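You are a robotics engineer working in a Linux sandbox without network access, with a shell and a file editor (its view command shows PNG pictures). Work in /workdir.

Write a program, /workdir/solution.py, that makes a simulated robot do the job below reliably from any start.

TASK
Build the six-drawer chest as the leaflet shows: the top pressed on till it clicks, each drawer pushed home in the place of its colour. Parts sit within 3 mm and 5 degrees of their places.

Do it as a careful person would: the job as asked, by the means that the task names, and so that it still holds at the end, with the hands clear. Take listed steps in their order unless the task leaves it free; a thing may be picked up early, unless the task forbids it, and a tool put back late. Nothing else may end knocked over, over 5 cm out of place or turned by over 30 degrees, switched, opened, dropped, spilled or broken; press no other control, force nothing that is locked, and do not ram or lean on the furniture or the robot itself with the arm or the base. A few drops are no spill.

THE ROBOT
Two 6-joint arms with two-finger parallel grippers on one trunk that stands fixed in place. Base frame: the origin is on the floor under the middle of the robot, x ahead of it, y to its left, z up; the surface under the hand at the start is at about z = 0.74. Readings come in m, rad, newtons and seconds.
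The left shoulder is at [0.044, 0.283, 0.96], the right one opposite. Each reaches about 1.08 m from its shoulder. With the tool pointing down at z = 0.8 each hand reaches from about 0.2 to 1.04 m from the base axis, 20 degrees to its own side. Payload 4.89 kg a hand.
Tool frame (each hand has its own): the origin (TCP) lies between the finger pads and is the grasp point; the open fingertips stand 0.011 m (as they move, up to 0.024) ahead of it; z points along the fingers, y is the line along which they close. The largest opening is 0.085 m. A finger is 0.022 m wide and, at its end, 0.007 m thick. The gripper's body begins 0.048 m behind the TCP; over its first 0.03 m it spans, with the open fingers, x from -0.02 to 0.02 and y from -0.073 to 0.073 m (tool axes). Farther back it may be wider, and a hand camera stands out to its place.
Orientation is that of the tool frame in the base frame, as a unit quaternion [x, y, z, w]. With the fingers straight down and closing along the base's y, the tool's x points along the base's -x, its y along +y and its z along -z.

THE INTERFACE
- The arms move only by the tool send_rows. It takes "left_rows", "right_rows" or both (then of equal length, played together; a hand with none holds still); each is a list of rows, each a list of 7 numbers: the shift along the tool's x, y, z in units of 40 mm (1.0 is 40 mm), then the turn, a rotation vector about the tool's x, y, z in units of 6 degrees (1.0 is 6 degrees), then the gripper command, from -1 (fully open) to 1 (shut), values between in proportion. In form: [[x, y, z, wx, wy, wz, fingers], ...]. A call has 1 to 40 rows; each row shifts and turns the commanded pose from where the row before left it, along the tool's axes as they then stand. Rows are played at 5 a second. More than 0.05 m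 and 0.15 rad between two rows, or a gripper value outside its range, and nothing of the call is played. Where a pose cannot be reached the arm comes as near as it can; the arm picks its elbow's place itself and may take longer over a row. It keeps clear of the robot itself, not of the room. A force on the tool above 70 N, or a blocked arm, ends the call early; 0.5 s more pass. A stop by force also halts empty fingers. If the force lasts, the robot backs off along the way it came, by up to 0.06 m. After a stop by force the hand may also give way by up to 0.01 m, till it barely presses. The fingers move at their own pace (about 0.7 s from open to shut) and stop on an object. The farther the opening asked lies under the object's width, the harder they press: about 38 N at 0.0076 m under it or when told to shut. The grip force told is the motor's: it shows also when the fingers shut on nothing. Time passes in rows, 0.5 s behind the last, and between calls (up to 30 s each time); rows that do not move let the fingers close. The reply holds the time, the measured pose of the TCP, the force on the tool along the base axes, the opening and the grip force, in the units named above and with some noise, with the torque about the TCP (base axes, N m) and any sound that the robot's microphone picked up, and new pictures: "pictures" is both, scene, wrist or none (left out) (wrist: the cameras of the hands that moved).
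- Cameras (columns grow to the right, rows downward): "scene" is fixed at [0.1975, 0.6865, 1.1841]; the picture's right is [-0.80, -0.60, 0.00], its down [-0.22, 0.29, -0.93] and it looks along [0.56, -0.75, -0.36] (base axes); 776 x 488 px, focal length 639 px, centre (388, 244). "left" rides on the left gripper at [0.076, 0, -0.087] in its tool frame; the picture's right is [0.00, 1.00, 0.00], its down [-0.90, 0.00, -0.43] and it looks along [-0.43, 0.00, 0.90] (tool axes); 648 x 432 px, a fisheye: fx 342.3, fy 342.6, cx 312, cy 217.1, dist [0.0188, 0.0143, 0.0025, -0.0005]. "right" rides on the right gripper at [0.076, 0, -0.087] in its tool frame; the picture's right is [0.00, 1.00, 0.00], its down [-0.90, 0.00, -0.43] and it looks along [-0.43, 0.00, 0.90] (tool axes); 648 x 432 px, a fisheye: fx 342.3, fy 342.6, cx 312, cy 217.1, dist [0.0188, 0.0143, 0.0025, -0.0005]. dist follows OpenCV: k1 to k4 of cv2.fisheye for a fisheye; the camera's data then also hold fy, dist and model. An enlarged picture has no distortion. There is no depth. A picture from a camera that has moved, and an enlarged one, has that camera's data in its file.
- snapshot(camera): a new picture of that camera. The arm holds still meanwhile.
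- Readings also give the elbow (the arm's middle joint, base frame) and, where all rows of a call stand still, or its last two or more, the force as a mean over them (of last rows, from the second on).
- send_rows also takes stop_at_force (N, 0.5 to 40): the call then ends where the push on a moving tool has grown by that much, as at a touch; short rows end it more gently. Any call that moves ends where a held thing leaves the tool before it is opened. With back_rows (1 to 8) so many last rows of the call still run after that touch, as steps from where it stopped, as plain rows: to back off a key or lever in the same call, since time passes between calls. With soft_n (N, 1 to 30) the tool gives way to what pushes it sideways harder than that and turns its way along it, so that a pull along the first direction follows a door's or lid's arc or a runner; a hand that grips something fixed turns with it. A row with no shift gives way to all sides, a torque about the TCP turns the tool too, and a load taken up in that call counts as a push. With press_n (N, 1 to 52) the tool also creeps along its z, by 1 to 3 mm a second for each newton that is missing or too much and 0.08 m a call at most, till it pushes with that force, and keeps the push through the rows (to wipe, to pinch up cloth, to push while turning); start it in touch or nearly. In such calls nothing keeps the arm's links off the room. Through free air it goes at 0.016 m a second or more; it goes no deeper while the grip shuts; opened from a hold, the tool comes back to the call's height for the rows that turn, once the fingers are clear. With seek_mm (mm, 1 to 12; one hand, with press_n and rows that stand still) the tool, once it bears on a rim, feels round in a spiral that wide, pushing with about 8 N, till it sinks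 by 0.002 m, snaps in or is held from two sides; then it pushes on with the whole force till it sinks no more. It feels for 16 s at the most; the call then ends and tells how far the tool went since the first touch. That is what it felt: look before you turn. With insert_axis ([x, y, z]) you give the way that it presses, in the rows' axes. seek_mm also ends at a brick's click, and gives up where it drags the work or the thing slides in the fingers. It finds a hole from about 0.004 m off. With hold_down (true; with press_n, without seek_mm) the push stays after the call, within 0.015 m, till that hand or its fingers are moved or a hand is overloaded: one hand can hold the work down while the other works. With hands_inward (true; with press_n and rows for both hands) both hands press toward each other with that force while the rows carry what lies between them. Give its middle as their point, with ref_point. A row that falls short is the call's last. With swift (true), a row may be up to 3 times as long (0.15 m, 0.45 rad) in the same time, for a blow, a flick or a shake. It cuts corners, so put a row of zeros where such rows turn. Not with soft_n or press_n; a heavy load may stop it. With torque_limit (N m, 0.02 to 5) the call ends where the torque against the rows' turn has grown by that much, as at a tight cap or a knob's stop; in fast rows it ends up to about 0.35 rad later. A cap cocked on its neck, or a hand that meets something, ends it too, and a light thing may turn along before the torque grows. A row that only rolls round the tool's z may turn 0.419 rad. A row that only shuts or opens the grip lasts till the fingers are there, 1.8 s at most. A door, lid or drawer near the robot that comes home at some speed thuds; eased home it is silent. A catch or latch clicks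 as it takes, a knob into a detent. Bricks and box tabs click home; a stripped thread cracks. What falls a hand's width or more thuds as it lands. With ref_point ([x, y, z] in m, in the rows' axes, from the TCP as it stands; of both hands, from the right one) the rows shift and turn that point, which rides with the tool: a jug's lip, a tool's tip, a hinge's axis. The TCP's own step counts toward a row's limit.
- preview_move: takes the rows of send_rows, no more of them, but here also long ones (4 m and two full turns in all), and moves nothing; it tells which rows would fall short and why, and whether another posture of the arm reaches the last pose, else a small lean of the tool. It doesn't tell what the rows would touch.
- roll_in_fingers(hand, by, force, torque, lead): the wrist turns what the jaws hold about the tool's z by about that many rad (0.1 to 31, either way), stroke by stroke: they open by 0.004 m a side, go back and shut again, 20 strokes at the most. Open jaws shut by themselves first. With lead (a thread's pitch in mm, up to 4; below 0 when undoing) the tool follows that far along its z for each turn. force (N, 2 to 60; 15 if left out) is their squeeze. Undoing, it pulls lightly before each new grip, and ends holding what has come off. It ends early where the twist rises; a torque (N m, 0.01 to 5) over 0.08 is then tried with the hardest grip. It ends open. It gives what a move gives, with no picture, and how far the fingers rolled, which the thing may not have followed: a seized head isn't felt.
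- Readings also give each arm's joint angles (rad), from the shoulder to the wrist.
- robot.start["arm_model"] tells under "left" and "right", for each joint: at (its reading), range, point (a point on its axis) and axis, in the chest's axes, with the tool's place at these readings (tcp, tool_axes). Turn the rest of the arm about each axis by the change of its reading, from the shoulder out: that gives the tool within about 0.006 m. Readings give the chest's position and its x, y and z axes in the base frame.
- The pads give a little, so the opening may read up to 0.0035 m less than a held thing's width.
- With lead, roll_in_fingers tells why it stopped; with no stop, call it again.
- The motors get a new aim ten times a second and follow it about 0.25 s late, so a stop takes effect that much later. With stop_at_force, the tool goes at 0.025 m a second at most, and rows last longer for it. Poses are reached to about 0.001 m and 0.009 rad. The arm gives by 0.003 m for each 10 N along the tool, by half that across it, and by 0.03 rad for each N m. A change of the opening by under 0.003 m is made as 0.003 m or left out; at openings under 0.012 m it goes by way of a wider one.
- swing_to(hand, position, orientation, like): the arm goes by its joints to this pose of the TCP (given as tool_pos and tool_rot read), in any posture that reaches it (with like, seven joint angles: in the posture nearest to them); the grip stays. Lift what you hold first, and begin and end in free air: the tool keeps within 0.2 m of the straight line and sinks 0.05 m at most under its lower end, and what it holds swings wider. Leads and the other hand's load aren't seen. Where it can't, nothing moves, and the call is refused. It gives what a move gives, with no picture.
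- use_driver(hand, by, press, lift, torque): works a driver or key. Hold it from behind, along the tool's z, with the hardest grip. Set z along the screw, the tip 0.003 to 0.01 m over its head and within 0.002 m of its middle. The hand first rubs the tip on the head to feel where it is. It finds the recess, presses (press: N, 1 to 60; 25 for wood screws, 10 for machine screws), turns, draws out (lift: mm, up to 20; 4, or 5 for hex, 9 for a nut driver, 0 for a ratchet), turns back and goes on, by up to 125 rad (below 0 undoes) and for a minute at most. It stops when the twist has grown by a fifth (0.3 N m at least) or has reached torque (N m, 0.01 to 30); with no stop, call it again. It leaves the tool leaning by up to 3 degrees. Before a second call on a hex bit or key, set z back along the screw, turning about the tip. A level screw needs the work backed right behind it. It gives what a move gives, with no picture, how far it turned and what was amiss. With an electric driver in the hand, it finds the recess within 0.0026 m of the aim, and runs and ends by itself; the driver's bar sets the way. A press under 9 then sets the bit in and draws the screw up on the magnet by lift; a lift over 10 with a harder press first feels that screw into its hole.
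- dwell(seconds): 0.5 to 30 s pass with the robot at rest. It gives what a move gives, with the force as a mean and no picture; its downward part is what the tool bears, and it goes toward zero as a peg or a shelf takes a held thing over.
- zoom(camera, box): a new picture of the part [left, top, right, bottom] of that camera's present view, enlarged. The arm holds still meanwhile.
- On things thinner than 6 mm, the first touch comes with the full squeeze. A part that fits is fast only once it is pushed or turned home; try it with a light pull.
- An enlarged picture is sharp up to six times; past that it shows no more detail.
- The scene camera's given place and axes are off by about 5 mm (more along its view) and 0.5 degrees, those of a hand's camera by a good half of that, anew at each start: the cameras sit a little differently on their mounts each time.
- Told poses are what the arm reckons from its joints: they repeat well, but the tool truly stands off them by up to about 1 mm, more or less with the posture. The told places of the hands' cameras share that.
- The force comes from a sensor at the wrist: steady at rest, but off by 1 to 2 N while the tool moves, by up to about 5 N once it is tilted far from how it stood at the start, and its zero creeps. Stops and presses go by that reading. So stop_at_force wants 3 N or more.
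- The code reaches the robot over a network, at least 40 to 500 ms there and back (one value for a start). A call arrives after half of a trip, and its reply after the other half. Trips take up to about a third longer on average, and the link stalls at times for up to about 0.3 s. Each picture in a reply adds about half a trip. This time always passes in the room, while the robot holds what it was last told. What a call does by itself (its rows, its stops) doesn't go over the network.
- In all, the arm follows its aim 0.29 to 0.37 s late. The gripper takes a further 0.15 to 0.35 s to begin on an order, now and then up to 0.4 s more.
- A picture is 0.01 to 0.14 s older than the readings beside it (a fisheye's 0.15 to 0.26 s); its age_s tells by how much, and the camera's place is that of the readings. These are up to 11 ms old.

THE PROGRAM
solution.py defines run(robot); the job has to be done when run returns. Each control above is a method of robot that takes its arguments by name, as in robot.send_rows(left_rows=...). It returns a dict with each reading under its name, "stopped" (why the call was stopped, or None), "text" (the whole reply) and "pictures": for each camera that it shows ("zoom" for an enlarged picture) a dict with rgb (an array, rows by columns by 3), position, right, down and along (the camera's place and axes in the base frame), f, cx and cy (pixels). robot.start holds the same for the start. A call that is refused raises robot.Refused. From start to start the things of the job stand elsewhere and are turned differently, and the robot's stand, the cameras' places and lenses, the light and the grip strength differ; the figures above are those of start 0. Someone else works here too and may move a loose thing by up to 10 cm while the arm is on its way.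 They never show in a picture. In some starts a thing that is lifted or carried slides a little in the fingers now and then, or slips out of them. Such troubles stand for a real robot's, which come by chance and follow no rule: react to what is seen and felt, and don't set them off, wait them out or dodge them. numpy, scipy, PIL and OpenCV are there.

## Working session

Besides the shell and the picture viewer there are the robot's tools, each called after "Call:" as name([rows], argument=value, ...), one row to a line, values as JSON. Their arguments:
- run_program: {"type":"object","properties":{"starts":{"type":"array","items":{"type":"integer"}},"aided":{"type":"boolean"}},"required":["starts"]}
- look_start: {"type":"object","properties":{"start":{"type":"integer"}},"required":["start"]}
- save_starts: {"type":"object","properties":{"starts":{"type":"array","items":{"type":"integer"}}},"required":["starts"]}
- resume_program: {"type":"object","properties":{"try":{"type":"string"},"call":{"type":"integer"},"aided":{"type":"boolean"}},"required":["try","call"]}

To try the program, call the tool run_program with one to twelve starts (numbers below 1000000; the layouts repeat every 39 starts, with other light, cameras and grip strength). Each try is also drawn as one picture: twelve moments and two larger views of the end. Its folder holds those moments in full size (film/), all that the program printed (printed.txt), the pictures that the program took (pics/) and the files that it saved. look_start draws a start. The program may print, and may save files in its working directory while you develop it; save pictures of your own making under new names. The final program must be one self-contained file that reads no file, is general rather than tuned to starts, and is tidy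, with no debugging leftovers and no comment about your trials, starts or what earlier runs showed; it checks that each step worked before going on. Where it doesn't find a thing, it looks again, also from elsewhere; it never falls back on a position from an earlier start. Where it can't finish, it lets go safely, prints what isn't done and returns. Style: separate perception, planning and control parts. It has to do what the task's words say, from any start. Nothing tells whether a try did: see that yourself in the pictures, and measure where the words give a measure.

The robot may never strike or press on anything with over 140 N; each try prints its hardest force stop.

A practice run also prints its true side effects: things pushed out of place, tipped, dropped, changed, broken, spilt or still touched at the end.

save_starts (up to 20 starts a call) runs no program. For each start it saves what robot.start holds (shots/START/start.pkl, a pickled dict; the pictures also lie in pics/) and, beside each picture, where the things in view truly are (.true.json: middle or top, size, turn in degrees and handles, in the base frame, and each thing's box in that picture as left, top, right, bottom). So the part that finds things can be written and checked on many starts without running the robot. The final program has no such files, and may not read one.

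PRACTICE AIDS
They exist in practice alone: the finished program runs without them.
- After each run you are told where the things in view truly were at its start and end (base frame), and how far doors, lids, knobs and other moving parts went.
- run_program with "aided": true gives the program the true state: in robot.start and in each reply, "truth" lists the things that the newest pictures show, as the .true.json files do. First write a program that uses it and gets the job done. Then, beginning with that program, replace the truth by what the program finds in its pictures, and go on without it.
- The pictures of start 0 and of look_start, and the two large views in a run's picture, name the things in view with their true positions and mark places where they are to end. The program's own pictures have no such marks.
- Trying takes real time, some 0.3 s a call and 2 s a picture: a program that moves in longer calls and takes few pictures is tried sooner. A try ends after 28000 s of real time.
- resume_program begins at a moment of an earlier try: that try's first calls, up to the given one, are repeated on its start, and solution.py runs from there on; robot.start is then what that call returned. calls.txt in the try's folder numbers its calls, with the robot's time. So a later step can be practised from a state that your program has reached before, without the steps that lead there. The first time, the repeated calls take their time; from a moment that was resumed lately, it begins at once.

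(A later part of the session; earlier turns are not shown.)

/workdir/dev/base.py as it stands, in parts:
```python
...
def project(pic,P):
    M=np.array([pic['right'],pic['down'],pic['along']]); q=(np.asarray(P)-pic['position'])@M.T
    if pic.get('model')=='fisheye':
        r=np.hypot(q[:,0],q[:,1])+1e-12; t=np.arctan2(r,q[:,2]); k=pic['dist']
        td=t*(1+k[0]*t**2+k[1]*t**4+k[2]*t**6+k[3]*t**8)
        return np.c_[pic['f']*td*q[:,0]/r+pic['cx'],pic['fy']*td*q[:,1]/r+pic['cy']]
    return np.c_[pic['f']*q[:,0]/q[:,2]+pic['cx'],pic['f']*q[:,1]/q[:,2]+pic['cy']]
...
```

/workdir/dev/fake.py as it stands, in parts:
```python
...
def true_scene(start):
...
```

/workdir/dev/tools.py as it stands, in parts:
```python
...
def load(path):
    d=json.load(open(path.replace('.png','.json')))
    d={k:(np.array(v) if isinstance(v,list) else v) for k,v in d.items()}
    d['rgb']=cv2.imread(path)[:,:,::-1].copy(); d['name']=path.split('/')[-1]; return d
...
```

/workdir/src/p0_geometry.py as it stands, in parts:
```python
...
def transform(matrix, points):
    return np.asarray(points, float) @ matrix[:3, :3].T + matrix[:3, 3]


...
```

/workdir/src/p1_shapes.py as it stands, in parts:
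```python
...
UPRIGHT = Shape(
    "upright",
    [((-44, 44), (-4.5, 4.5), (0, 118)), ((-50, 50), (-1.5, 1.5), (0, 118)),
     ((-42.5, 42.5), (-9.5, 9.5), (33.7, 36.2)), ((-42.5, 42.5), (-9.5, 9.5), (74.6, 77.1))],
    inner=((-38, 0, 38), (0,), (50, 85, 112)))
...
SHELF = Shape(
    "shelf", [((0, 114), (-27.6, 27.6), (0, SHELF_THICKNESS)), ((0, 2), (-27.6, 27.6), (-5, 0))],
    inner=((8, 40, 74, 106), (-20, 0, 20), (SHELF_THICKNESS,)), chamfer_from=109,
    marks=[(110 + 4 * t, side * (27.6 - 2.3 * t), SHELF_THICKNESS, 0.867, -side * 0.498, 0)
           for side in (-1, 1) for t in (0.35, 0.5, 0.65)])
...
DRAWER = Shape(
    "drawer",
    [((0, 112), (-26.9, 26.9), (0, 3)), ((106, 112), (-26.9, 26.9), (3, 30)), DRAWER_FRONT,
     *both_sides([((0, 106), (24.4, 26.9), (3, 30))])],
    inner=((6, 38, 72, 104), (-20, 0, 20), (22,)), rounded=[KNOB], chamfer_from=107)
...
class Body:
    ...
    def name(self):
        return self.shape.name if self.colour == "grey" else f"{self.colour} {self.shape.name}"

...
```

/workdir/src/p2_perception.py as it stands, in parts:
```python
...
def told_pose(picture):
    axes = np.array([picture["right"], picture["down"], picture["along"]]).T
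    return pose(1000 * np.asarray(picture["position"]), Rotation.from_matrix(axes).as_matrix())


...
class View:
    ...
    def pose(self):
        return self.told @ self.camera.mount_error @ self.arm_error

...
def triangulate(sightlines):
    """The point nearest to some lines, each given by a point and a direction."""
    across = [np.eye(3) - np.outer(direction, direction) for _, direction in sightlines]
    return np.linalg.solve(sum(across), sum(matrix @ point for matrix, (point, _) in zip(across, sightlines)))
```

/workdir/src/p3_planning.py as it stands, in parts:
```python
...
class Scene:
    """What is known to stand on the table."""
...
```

Call:
run_program(starts=[0], aided=true)

```text
start 0: the program ran to its end; ended at 34 s after 16 calls; force stops 0; side effects: none; picture: runs/010_start0/film.png
truly, at the start (base frame, m): ribbed upright middle [0.85, 0.09, 0.811], turned -90.0 degrees; ribbed upright middle [0.85, 0.152, 0.811], turned -90.0 degrees; ribbed upright middle [0.85, 0.214, 0.811], turned -90.0 degrees; back sheet middle [0.83, 0.291, 0.811], turned 0.0 degrees; chest shelf middle [0.672, 0.052, 0.763], turned -90.0 degrees; chest shelf middle [0.672, 0.138, 0.763], turned -90.0 degrees; chest shelf middle [0.672, 0.224, 0.763], turned -90.0 degrees; chest shelf middle [0.672, 0.31, 0.763], turned -90.0 degrees; small yellow drawer middle [0.849, -0.312, 0.77], turned -90.0 degrees; small blue drawer middle [0.679, -0.22, 0.77], turned -90.0 degrees; small blue drawer middle [0.644, -0.493, 0.77], turned -84.0 degrees; small red drawer middle [0.849, -0.22, 0.77], turned -90.0 degrees; small red drawer middle [0.679, -0.404, 0.77], turned -90.0 degrees; small yellow drawer middle [0.679, -0.312, 0.77], turned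 -90.0 degrees; chest top middle [0.661, -0.07, 0.77], turned -90.0 degrees; chest frame middle [0.816, -0.07, 0.821], turned -90.0 degrees
truly, at the end (base frame, m): ribbed upright middle [0.85, 0.09, 0.811], turned -90.0 degrees; ribbed upright middle [0.85, 0.152, 0.811], turned -90.0 degrees; ribbed upright middle [0.85, 0.214, 0.811], turned -90.0 degrees; back sheet middle [0.83, 0.291, 0.811], turned 0.0 degrees; chest shelf middle [0.672, 0.052, 0.763], turned -90.0 degrees; chest shelf middle [0.672, 0.138, 0.763], turned -90.0 degrees; chest shelf middle [0.672, 0.224, 0.763], turned -90.0 degrees; chest shelf middle [0.672, 0.31, 0.763], turned -90.0 degrees; small yellow drawer middle [0.849, -0.312, 0.77], turned -90.0 degrees; small blue drawer middle [0.679, -0.22, 0.77], turned -90.0 degrees; small blue drawer middle [0.644, -0.493, 0.77], turned -84.0 degrees; small red drawer middle [0.849, -0.22, 0.77], turned -90.0 degrees; small red drawer middle [0.679, -0.404, 0.77], turned -90.0 degrees; small yellow drawer middle [0.679, -0.312, 0.77], turned -90.0 degrees; chest top middle [0.661, -0.07, 0.77], turned -90.0 degrees
```

```bash
cd /workdir && cat runs/010_start0/log.txt 2>/dev/null| cut -c1-300; ls runs/010_start0/pics/*.png | tail -5; python3 - <<'EOF'
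import cv2,numpy as np,glob
fs=sorted(glob.glob('runs/010_start0/pics/*.png'))[-5:]
ims=[cv2.imread(f)[::-1,::-1] for f in fs]; ims=[((i/255.)**1.6*255).astype(np.uint8) for i in ims]; ims.append(ims[0]*0)
cv2.imwrite('/tmp/m.png',np.vstack([np.hstack(ims[:2]),np.hstack(ims[2:4]),np.hstack(ims[4:])]))
EOF
```

```text
runs/010_start0/pics/006_left.png
runs/010_start0/pics/008_left.png
runs/010_start0/pics/010_left.png
runs/010_start0/pics/016_right.png
runs/010_start0/pics/020_right.png
```

View /tmp/m.png

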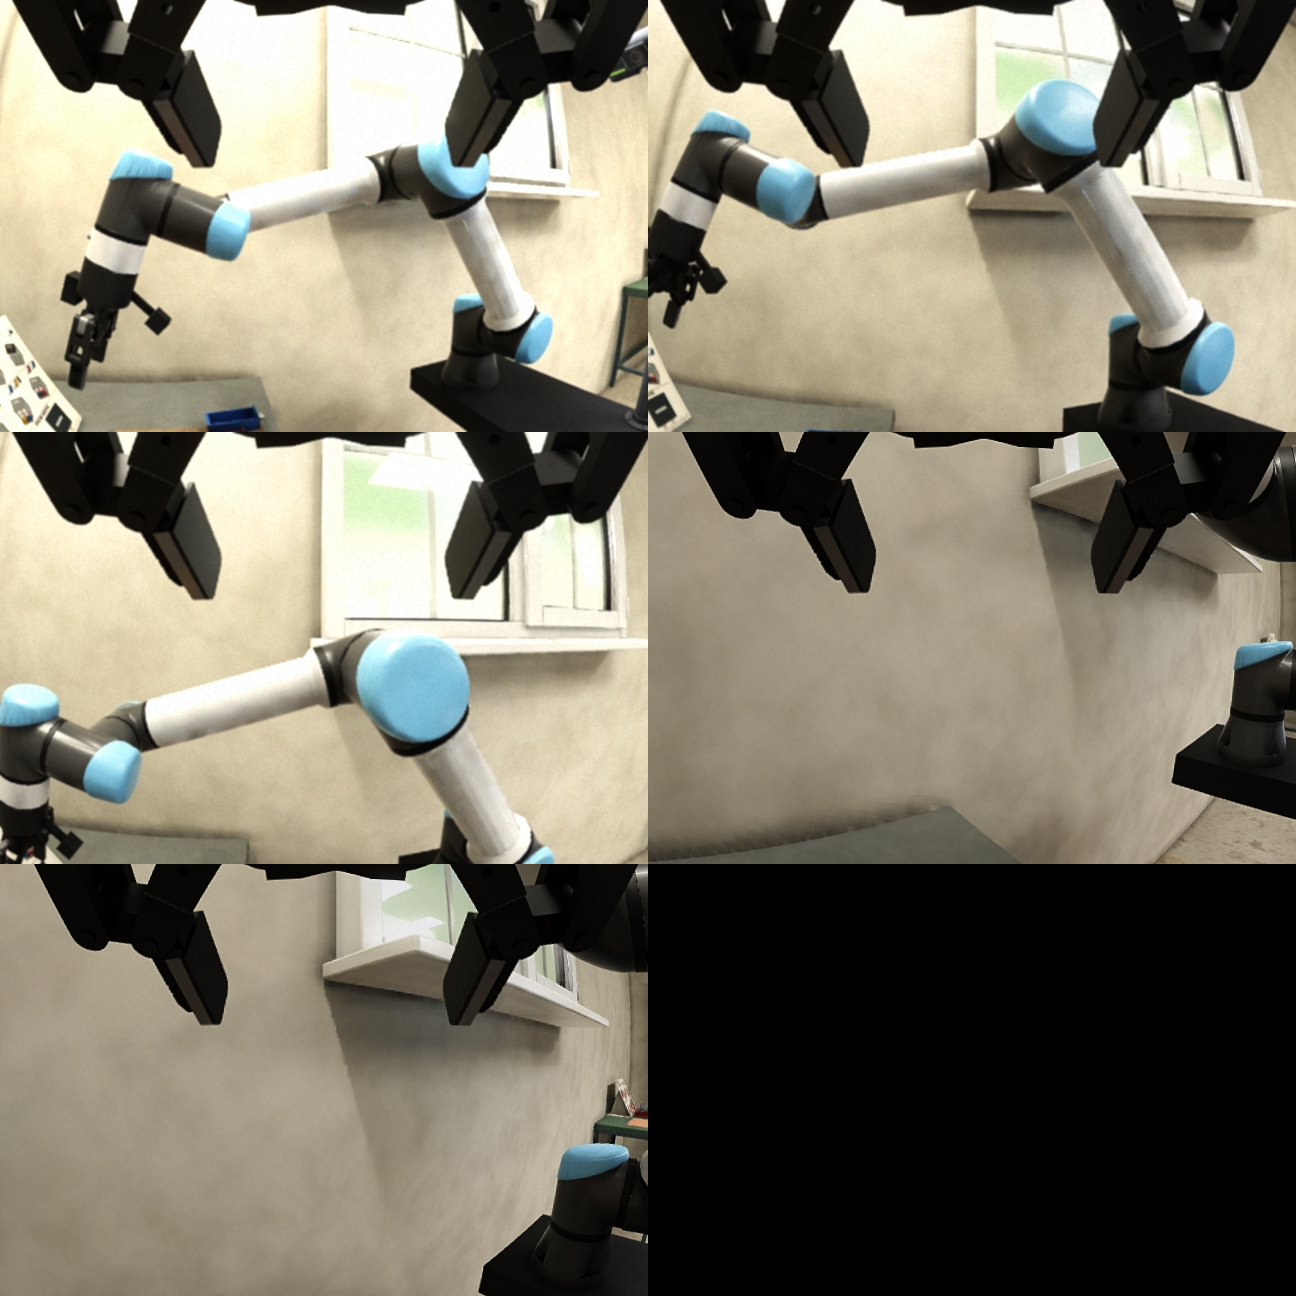

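```bash
cd /workdir && cat > /tmp/t.py <<'EOF'
exec(open('/workdir/dev/lib.py').read())
def ray(f,uv):
    d=json.load(open(f'runs/010_start0/pics/{f}.json')); u,v=648-uv[0],432-uv[1]
    x,y=(u-d['cx'])/d['f'],(v-d['cy'])/d['fy']; td=np.hypot(x,y); t=td
    for _ in range(20): t=td/np.polyval([*d['dist'][::-1],1],t*t)
    T=told_pose(d); return T[:3,3],T[:3,:3]@[np.sin(t)*x/td,np.sin(t)*y/td,np.cos(t)]
print('wall corner',triangulate([ray('016_right',(383,60)),ray('020_right',(324,106)),ray('008_left',(319,207))]))
print('outer corner',triangulate([ray('020_right',(420,78)),ray('008_left',(325,196))]),triangulate([ray('020_right',(420,78)),ray('010_left',(316,213))]))
print('outer rear',triangulate([ray('020_right',(608,159)),ray('016_right',(614,139)),ray('006_left',(598,193))]))
print('table corner',triangulate([ray('016_right',(299,376)),ray('006_left',(260,377)),ray('008_left',(246,409))]))
EOF
python3 /tmp/t.py; python3 - <<'EOF'
import cv2,numpy as np
ims=[cv2.resize(cv2.imread(f'/workdir/shots/{s}/pics/000_scene.png'),None,fx=.42,fy=.42,interpolation=cv2.INTER_AREA) for s in range(20)]
cv2.imwrite('/tmp/m.png',np.vstack([np.hstack(ims[i:i+4]) for i in range(0,20,4)]))
EOF
```

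```text
wall corner [ 350.53 -791.84 1310.28]
outer corner [ 367.68 -561.91 1289.89] [ 357.89 -574.38 1318.23]
outer rear [-924.48 -594.44 1315.71]
table corner [ 551.79 -781.98  728.9 ]
```

View /tmp/m.png

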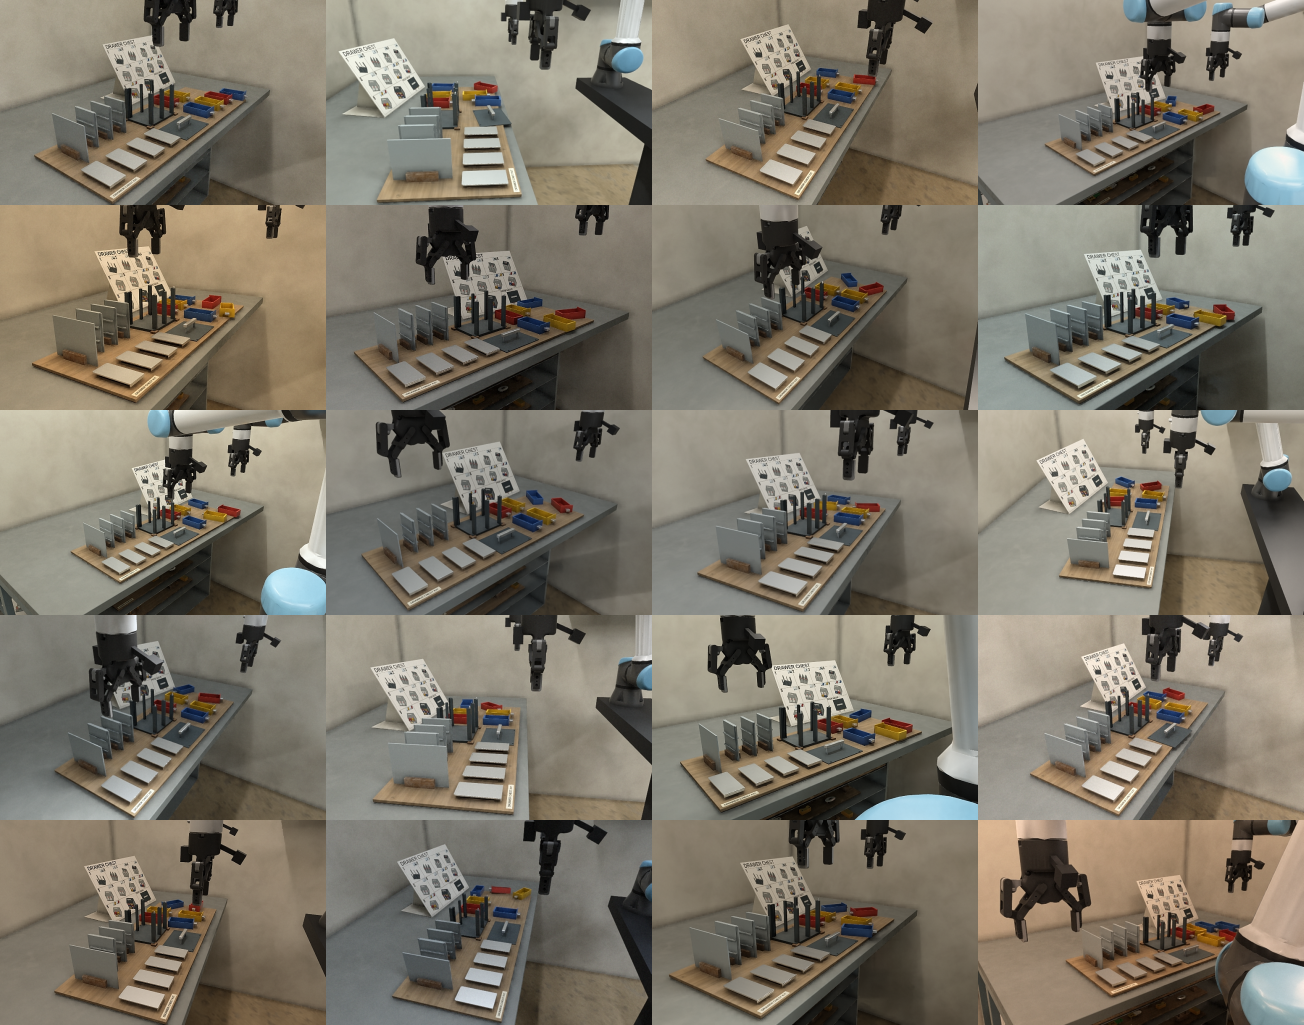

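```bash
cd /workdir
cat > /tmp/t.py <<'EOF'
exec(open('/workdir/dev/fake.py').read())
import base
for st in range(20):
    sc=true_scene(st); r=pickle.load(open(f'shots/{st}/start.pkl','rb')); fy=np.mean([p.pose[1,3] for p in sc.parts if p.shape is UPRIGHT])-222; fx=np.mean([p.pose[0,3] for p in sc.parts if p.shape is UPRIGHT])-34
    out=[]
    for cam in('left','right'):
        pic=r['pictures'][cam]; d={}
        pts={'fr':[(fx+a,fy+b,762) for a in(-20,0,20) for b in(-30,30)],'wood':[(fx-75,fy+b,752) for b in range(-400,400,40)]}
        for p in sc.parts:
            if p.shape in(SHELF,DRAWER): pts.setdefault(p.name[:3],[]).extend(transform(p.pose,p.shape.inner))
        for k,P in pts.items():
            q=base.project(pic,np.array(P)/1000).astype(int); q=q[(q>0).all(1)&(q<(648,432)).all(1)]
            c=np.median(pic['rgb'][q[:,1],q[:,0]],0)+4 if len(q) else np.ones(3)
            d[k]='%.2f,%.2f'%(c[0]/c[1],c[2]/c[1])
        out.append(' '.join(f'{k}:{d[k]}' for k in (('fr','wood','she') if cam=='left' else ('fr','wood','she','red','yel','blu'))))
    print(st,int(fx),int(fy),' | '.join(out))
EOF
PYTHONPATH=dev python3 /tmp/t.py; grep -v "#" runs/008_start1/printed.txt | cut -c1-220 | awk '/found|frame|leaflet|mounts/' | head -40
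```

```text
[   16]   candidate frame (861.52 -122.93 755.88 | 0.00 -0.00 0.29) 0.77
[   16]   candidate frame (861.12 -122.80 755.86 | 0.00 -0.00 0.29) 0.77
[   16]   candidate frame (861.51 -122.67 755.89 | 0.00 -0.00 0.29) 0.77
[   17]   candidate frame (861.64 -123.09 755.88 | 0.00 -0.00 0.29) 0.77
[   17]   candidate frame (861.26 -122.95 755.86 | 0.00 -0.00 0.28) 0.77
[   17]   candidate frame (861.25 -122.93 755.86 | 0.00 -0.00 0.29) 0.77
[   71] frame (866.10 -119.70 753.11 | 0.00 -0.00 0.11) [np.float64(0.73), np.float64(0.81), np.float64(0.92), np.float64(0.83), np.float64(0.68), np.float64(0.93), np.float64(0.88), np.float64(0.95)]
[   71] mounts ['(-0.17 0.02 -1.06 | 0.17 0.12 -0.13)', '(3.61 0.02 8.78 | 0.37 -0.23 -0.01)']
[   83]   leaflet cluster [316. 368.] 1137 [[1, 2], [2, 0], [0, 1]] 0.33
[   83]   leaflet cluster [191. 461.] 681 [[1, 2], [1, 2], [1, 1]] 0.03
[   84]   leaflet cluster [279. 305.] 7105 [[2, 2], [0, 0], [1, 1]] 0.55
[   84]   leaflet cluster [366. 350.] 6836 [[1, 1], [2, 2], [0, 0]] 0.57
[   89]   leaflet cluster [309. 378.] 1484 [[1, 2], [2, 0], [0, 1]] 0.4
[   89]   leaflet cluster [210. 513.] 655 [[1, 2], [1, 2], [1, 1]] 0.11
[   95]   leaflet cluster [536. 369.] 1025 [[1, 2], [2, 0], [0, 1]] 0.33
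[   95]   leaflet cluster [422. 462.] 619 [[1, 2], [1, 2], [1, 1]] 0.03
[   97]   leaflet cluster [277. 316.] 5290 [[2, 2], [0, 0], [1, 1]] 0.59
[   97]   leaflet cluster [351. 357.] 5095 [[1, 1], [2, 2], [0, 0]] 0.55
[   97]   leaflet cluster [ 27. 610.] 2583 [[1, 1], [1, 1], [1, 0]] 0.01
[  101]   leaflet cluster [100. 370.] 1242 [[1, 2], [2, 0], [0, 1]] 0.38
[  103]   leaflet cluster [286. 312.] 6754 [[2, 2], [0, 0], [1, 1]] 0.59
[  103]   leaflet cluster [373. 354.] 6521 [[1, 1], [2, 2], [0, 0]] 0.57
[  103] leaflet [['blue', 'blue'], ['red', 'red'], ['yellow', 'yellow']] [1081. -353.  779.]
[  185] found [('upright', '(35.62 221.61 -0.53 | 0.02 -0.05 0.18)'), ('upright', '(35.12 283.60 -0.30 | -0.01 0.03 -0.02)'), ('upright', '(34.26 159.71 0.18 | -0.12 -0.06 -0.12)')]
[  232] found [('back sheet', '(14.87 359.51 -0.11 | -1.04 0.08 0.07)')]
[  276] found [('top', '(-191.27 -20.11 0.40 | -0.00 0.00 9.63)')]
[  324] found [('shelf', '(-199.55 293.63 11.23 | -0.00 0.00 -0.00)'), ('shelf', '(-199.52 207.35 11.13 | -0.00 0.00 0.05)'), ('shelf', '(-200.59 121.93 11.45 | -0.00 0.00 -0.02)'), ('shelf', '(-199.62 379.67 11.44 | -0.
[  328] found [('red drawer', '(-146.48 -397.06 0.49 | 0.00 -0.00 142.72)'), ('red drawer', '(-15.39 -149.92 0.56 | -0.00 0.00 -0.00)')]
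[  332] found [('yellow drawer', '(-15.38 -241.55 0.51 | -0.00 0.00 -0.01)'), ('yellow drawer', '(-184.79 -241.61 0.51 | -0.00 0.00 -0.04)')]
[  336] found [('blue drawer', '(-20.14 -367.89 0.42 | -0.00 0.00 -6.24)'), ('blue drawer', '(-132.86 -167.03 0.89 | 0.00 -0.00 179.64)')]Traceback (most recent call last):
  File "/tmp/t.py", line 1, in <module>
    exec(open('/workdir/dev/fake.py').read())
    ~~~~^^^^^^^^^^^^^^^^^^^^^^^^^^^^^^^^^^^^^
  File "<string>", line 2, in <module>
  File "<string>", line 4, in <module>
  File "/workdir/src/p0_geometry.py", line 12, in <module>
    import cv2
ModuleNotFoundError: No module named 'cv2'
```

```bash
cd /workdir && sed -i 's/^import base/sys.path.insert(0,"dev"); import base/' /tmp/t.py && python3 /tmp/t.py
```

```text
0 816 -70 fr:1.00,0.97 wood:1.17,0.77 she:1.01,0.98 | fr:0.96,0.96 wood:1.18,0.81 she:1.01,0.96 red:2.31,0.84 yel:1.30,0.27 blu:0.66,1.47
1 866 -120 fr:0.93,0.95 wood:1.14,0.75 she:1.00,0.95 | fr:1.14,0.87 wood:1.15,0.80 she:1.00,0.97 red:2.22,0.86 yel:1.25,0.32 blu:0.67,1.46
2 866 -20 fr:1.12,0.85 wood:1.17,0.78 she:1.01,0.96 | fr:1.12,0.83 wood:1.23,0.73 she:1.05,0.93 red:3.82,0.74 yel:1.34,0.31 blu:0.63,1.64
3 866 -20 fr:0.96,0.96 wood:1.14,0.79 she:0.99,0.99 | fr:1.01,0.94 wood:1.11,0.84 she:1.03,0.94 red:2.46,0.81 yel:1.24,0.32 blu:0.93,1.48
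4 866 -20 fr:1.00,0.91 wood:1.22,0.73 she:1.00,1.00 | fr:1.08,0.84 wood:1.24,0.78 she:1.08,0.88 red:2.85,0.77 yel:1.32,0.29 blu:0.70,1.32
5 866 -20 fr:0.94,0.98 wood:1.18,0.78 she:1.00,0.99 | fr:0.96,0.97 wood:1.22,0.77 she:1.03,0.95 red:2.52,0.83 yel:1.32,0.22 blu:0.75,1.57
6 816 -20 fr:0.98,0.94 wood:1.18,0.75 she:1.01,0.97 | fr:0.98,0.97 wood:1.19,0.77 she:1.03,0.96 red:2.59,0.81 yel:1.30,0.34 blu:0.85,1.17
7 866 -70 fr:1.07,0.87 wood:1.15,0.79 she:1.00,0.98 | fr:1.06,0.86 wood:1.13,0.80 she:0.97,0.97 red:2.09,0.88 yel:1.22,0.36 blu:0.59,1.49
8 866 -20 fr:1.09,0.84 wood:1.21,0.75 she:1.03,0.95 | fr:1.09,0.90 wood:1.12,0.78 she:0.97,0.98 red:2.41,0.84 yel:1.25,0.31 blu:0.62,1.60
9 866 -20 fr:0.95,1.02 wood:1.19,0.81 she:1.00,1.00 | fr:1.09,0.89 wood:1.21,0.80 she:1.04,0.96 red:2.81,0.88 yel:1.35,0.35 blu:0.71,1.50
10 866 -70 fr:0.86,1.02 wood:1.14,0.80 she:0.99,1.00 | fr:1.05,0.90 wood:1.26,0.82 she:1.02,0.92 red:2.85,0.77 yel:1.32,0.21 blu:0.90,1.51
11 816 -120 fr:0.91,1.00 wood:1.08,0.80 she:0.99,1.00 | fr:0.92,1.01 wood:1.14,0.81 she:1.00,1.00 red:1.78,0.92 yel:1.16,0.50 blu:0.76,1.45
12 866 -120 fr:0.93,1.00 wood:1.17,0.76 she:0.99,0.99 | fr:0.92,0.99 wood:1.19,0.86 she:1.01,0.93 red:2.31,0.85 yel:1.33,0.26 blu:0.97,1.82
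13 816 -20 fr:1.00,0.98 wood:1.21,0.80 she:1.05,0.98 | fr:0.93,1.00 wood:1.16,0.82 she:0.99,0.98 red:2.58,0.85 yel:1.22,0.37 blu:0.75,1.46
14 816 -70 fr:1.03,0.90 wood:1.30,0.73 she:1.09,0.95 | fr:0.92,0.93 wood:1.15,0.78 she:0.98,0.95 red:2.43,0.85 yel:1.18,0.42 blu:0.60,1.47
15 866 -20 fr:1.04,0.96 wood:1.20,0.77 she:1.02,0.98 | fr:1.07,0.91 wood:1.19,0.80 she:1.01,0.98 red:1.70,0.89 yel:1.27,0.32 blu:0.70,1.72
16 816 -170 fr:0.91,1.00 wood:1.08,0.81 she:0.94,1.01 | fr:1.01,0.91 wood:1.21,0.73 she:1.03,0.91 red:2.56,0.77 yel:1.30,0.42 blu:1.04,1.27
17 816 -120 fr:0.96,1.02 wood:1.15,0.83 she:0.99,1.01 | fr:1.01,0.95 wood:1.16,0.81 she:0.99,0.97 red:2.87,0.94 yel:1.30,0.26 blu:0.72,1.52
18 816 -120 fr:0.93,0.95 wood:1.18,0.73 she:1.00,0.95 | fr:1.10,0.89 wood:1.22,0.73 she:1.03,0.95 red:2.78,0.74 yel:1.36,0.16 blu:1.07,1.27
19 816 -70 fr:0.92,0.95 wood:1.09,0.79 she:0.97,0.94 | fr:0.98,0.93 wood:1.14,0.72 she:0.97,0.95 red:2.71,0.82 yel:1.25,0.26 blu:0.74,1.51
```

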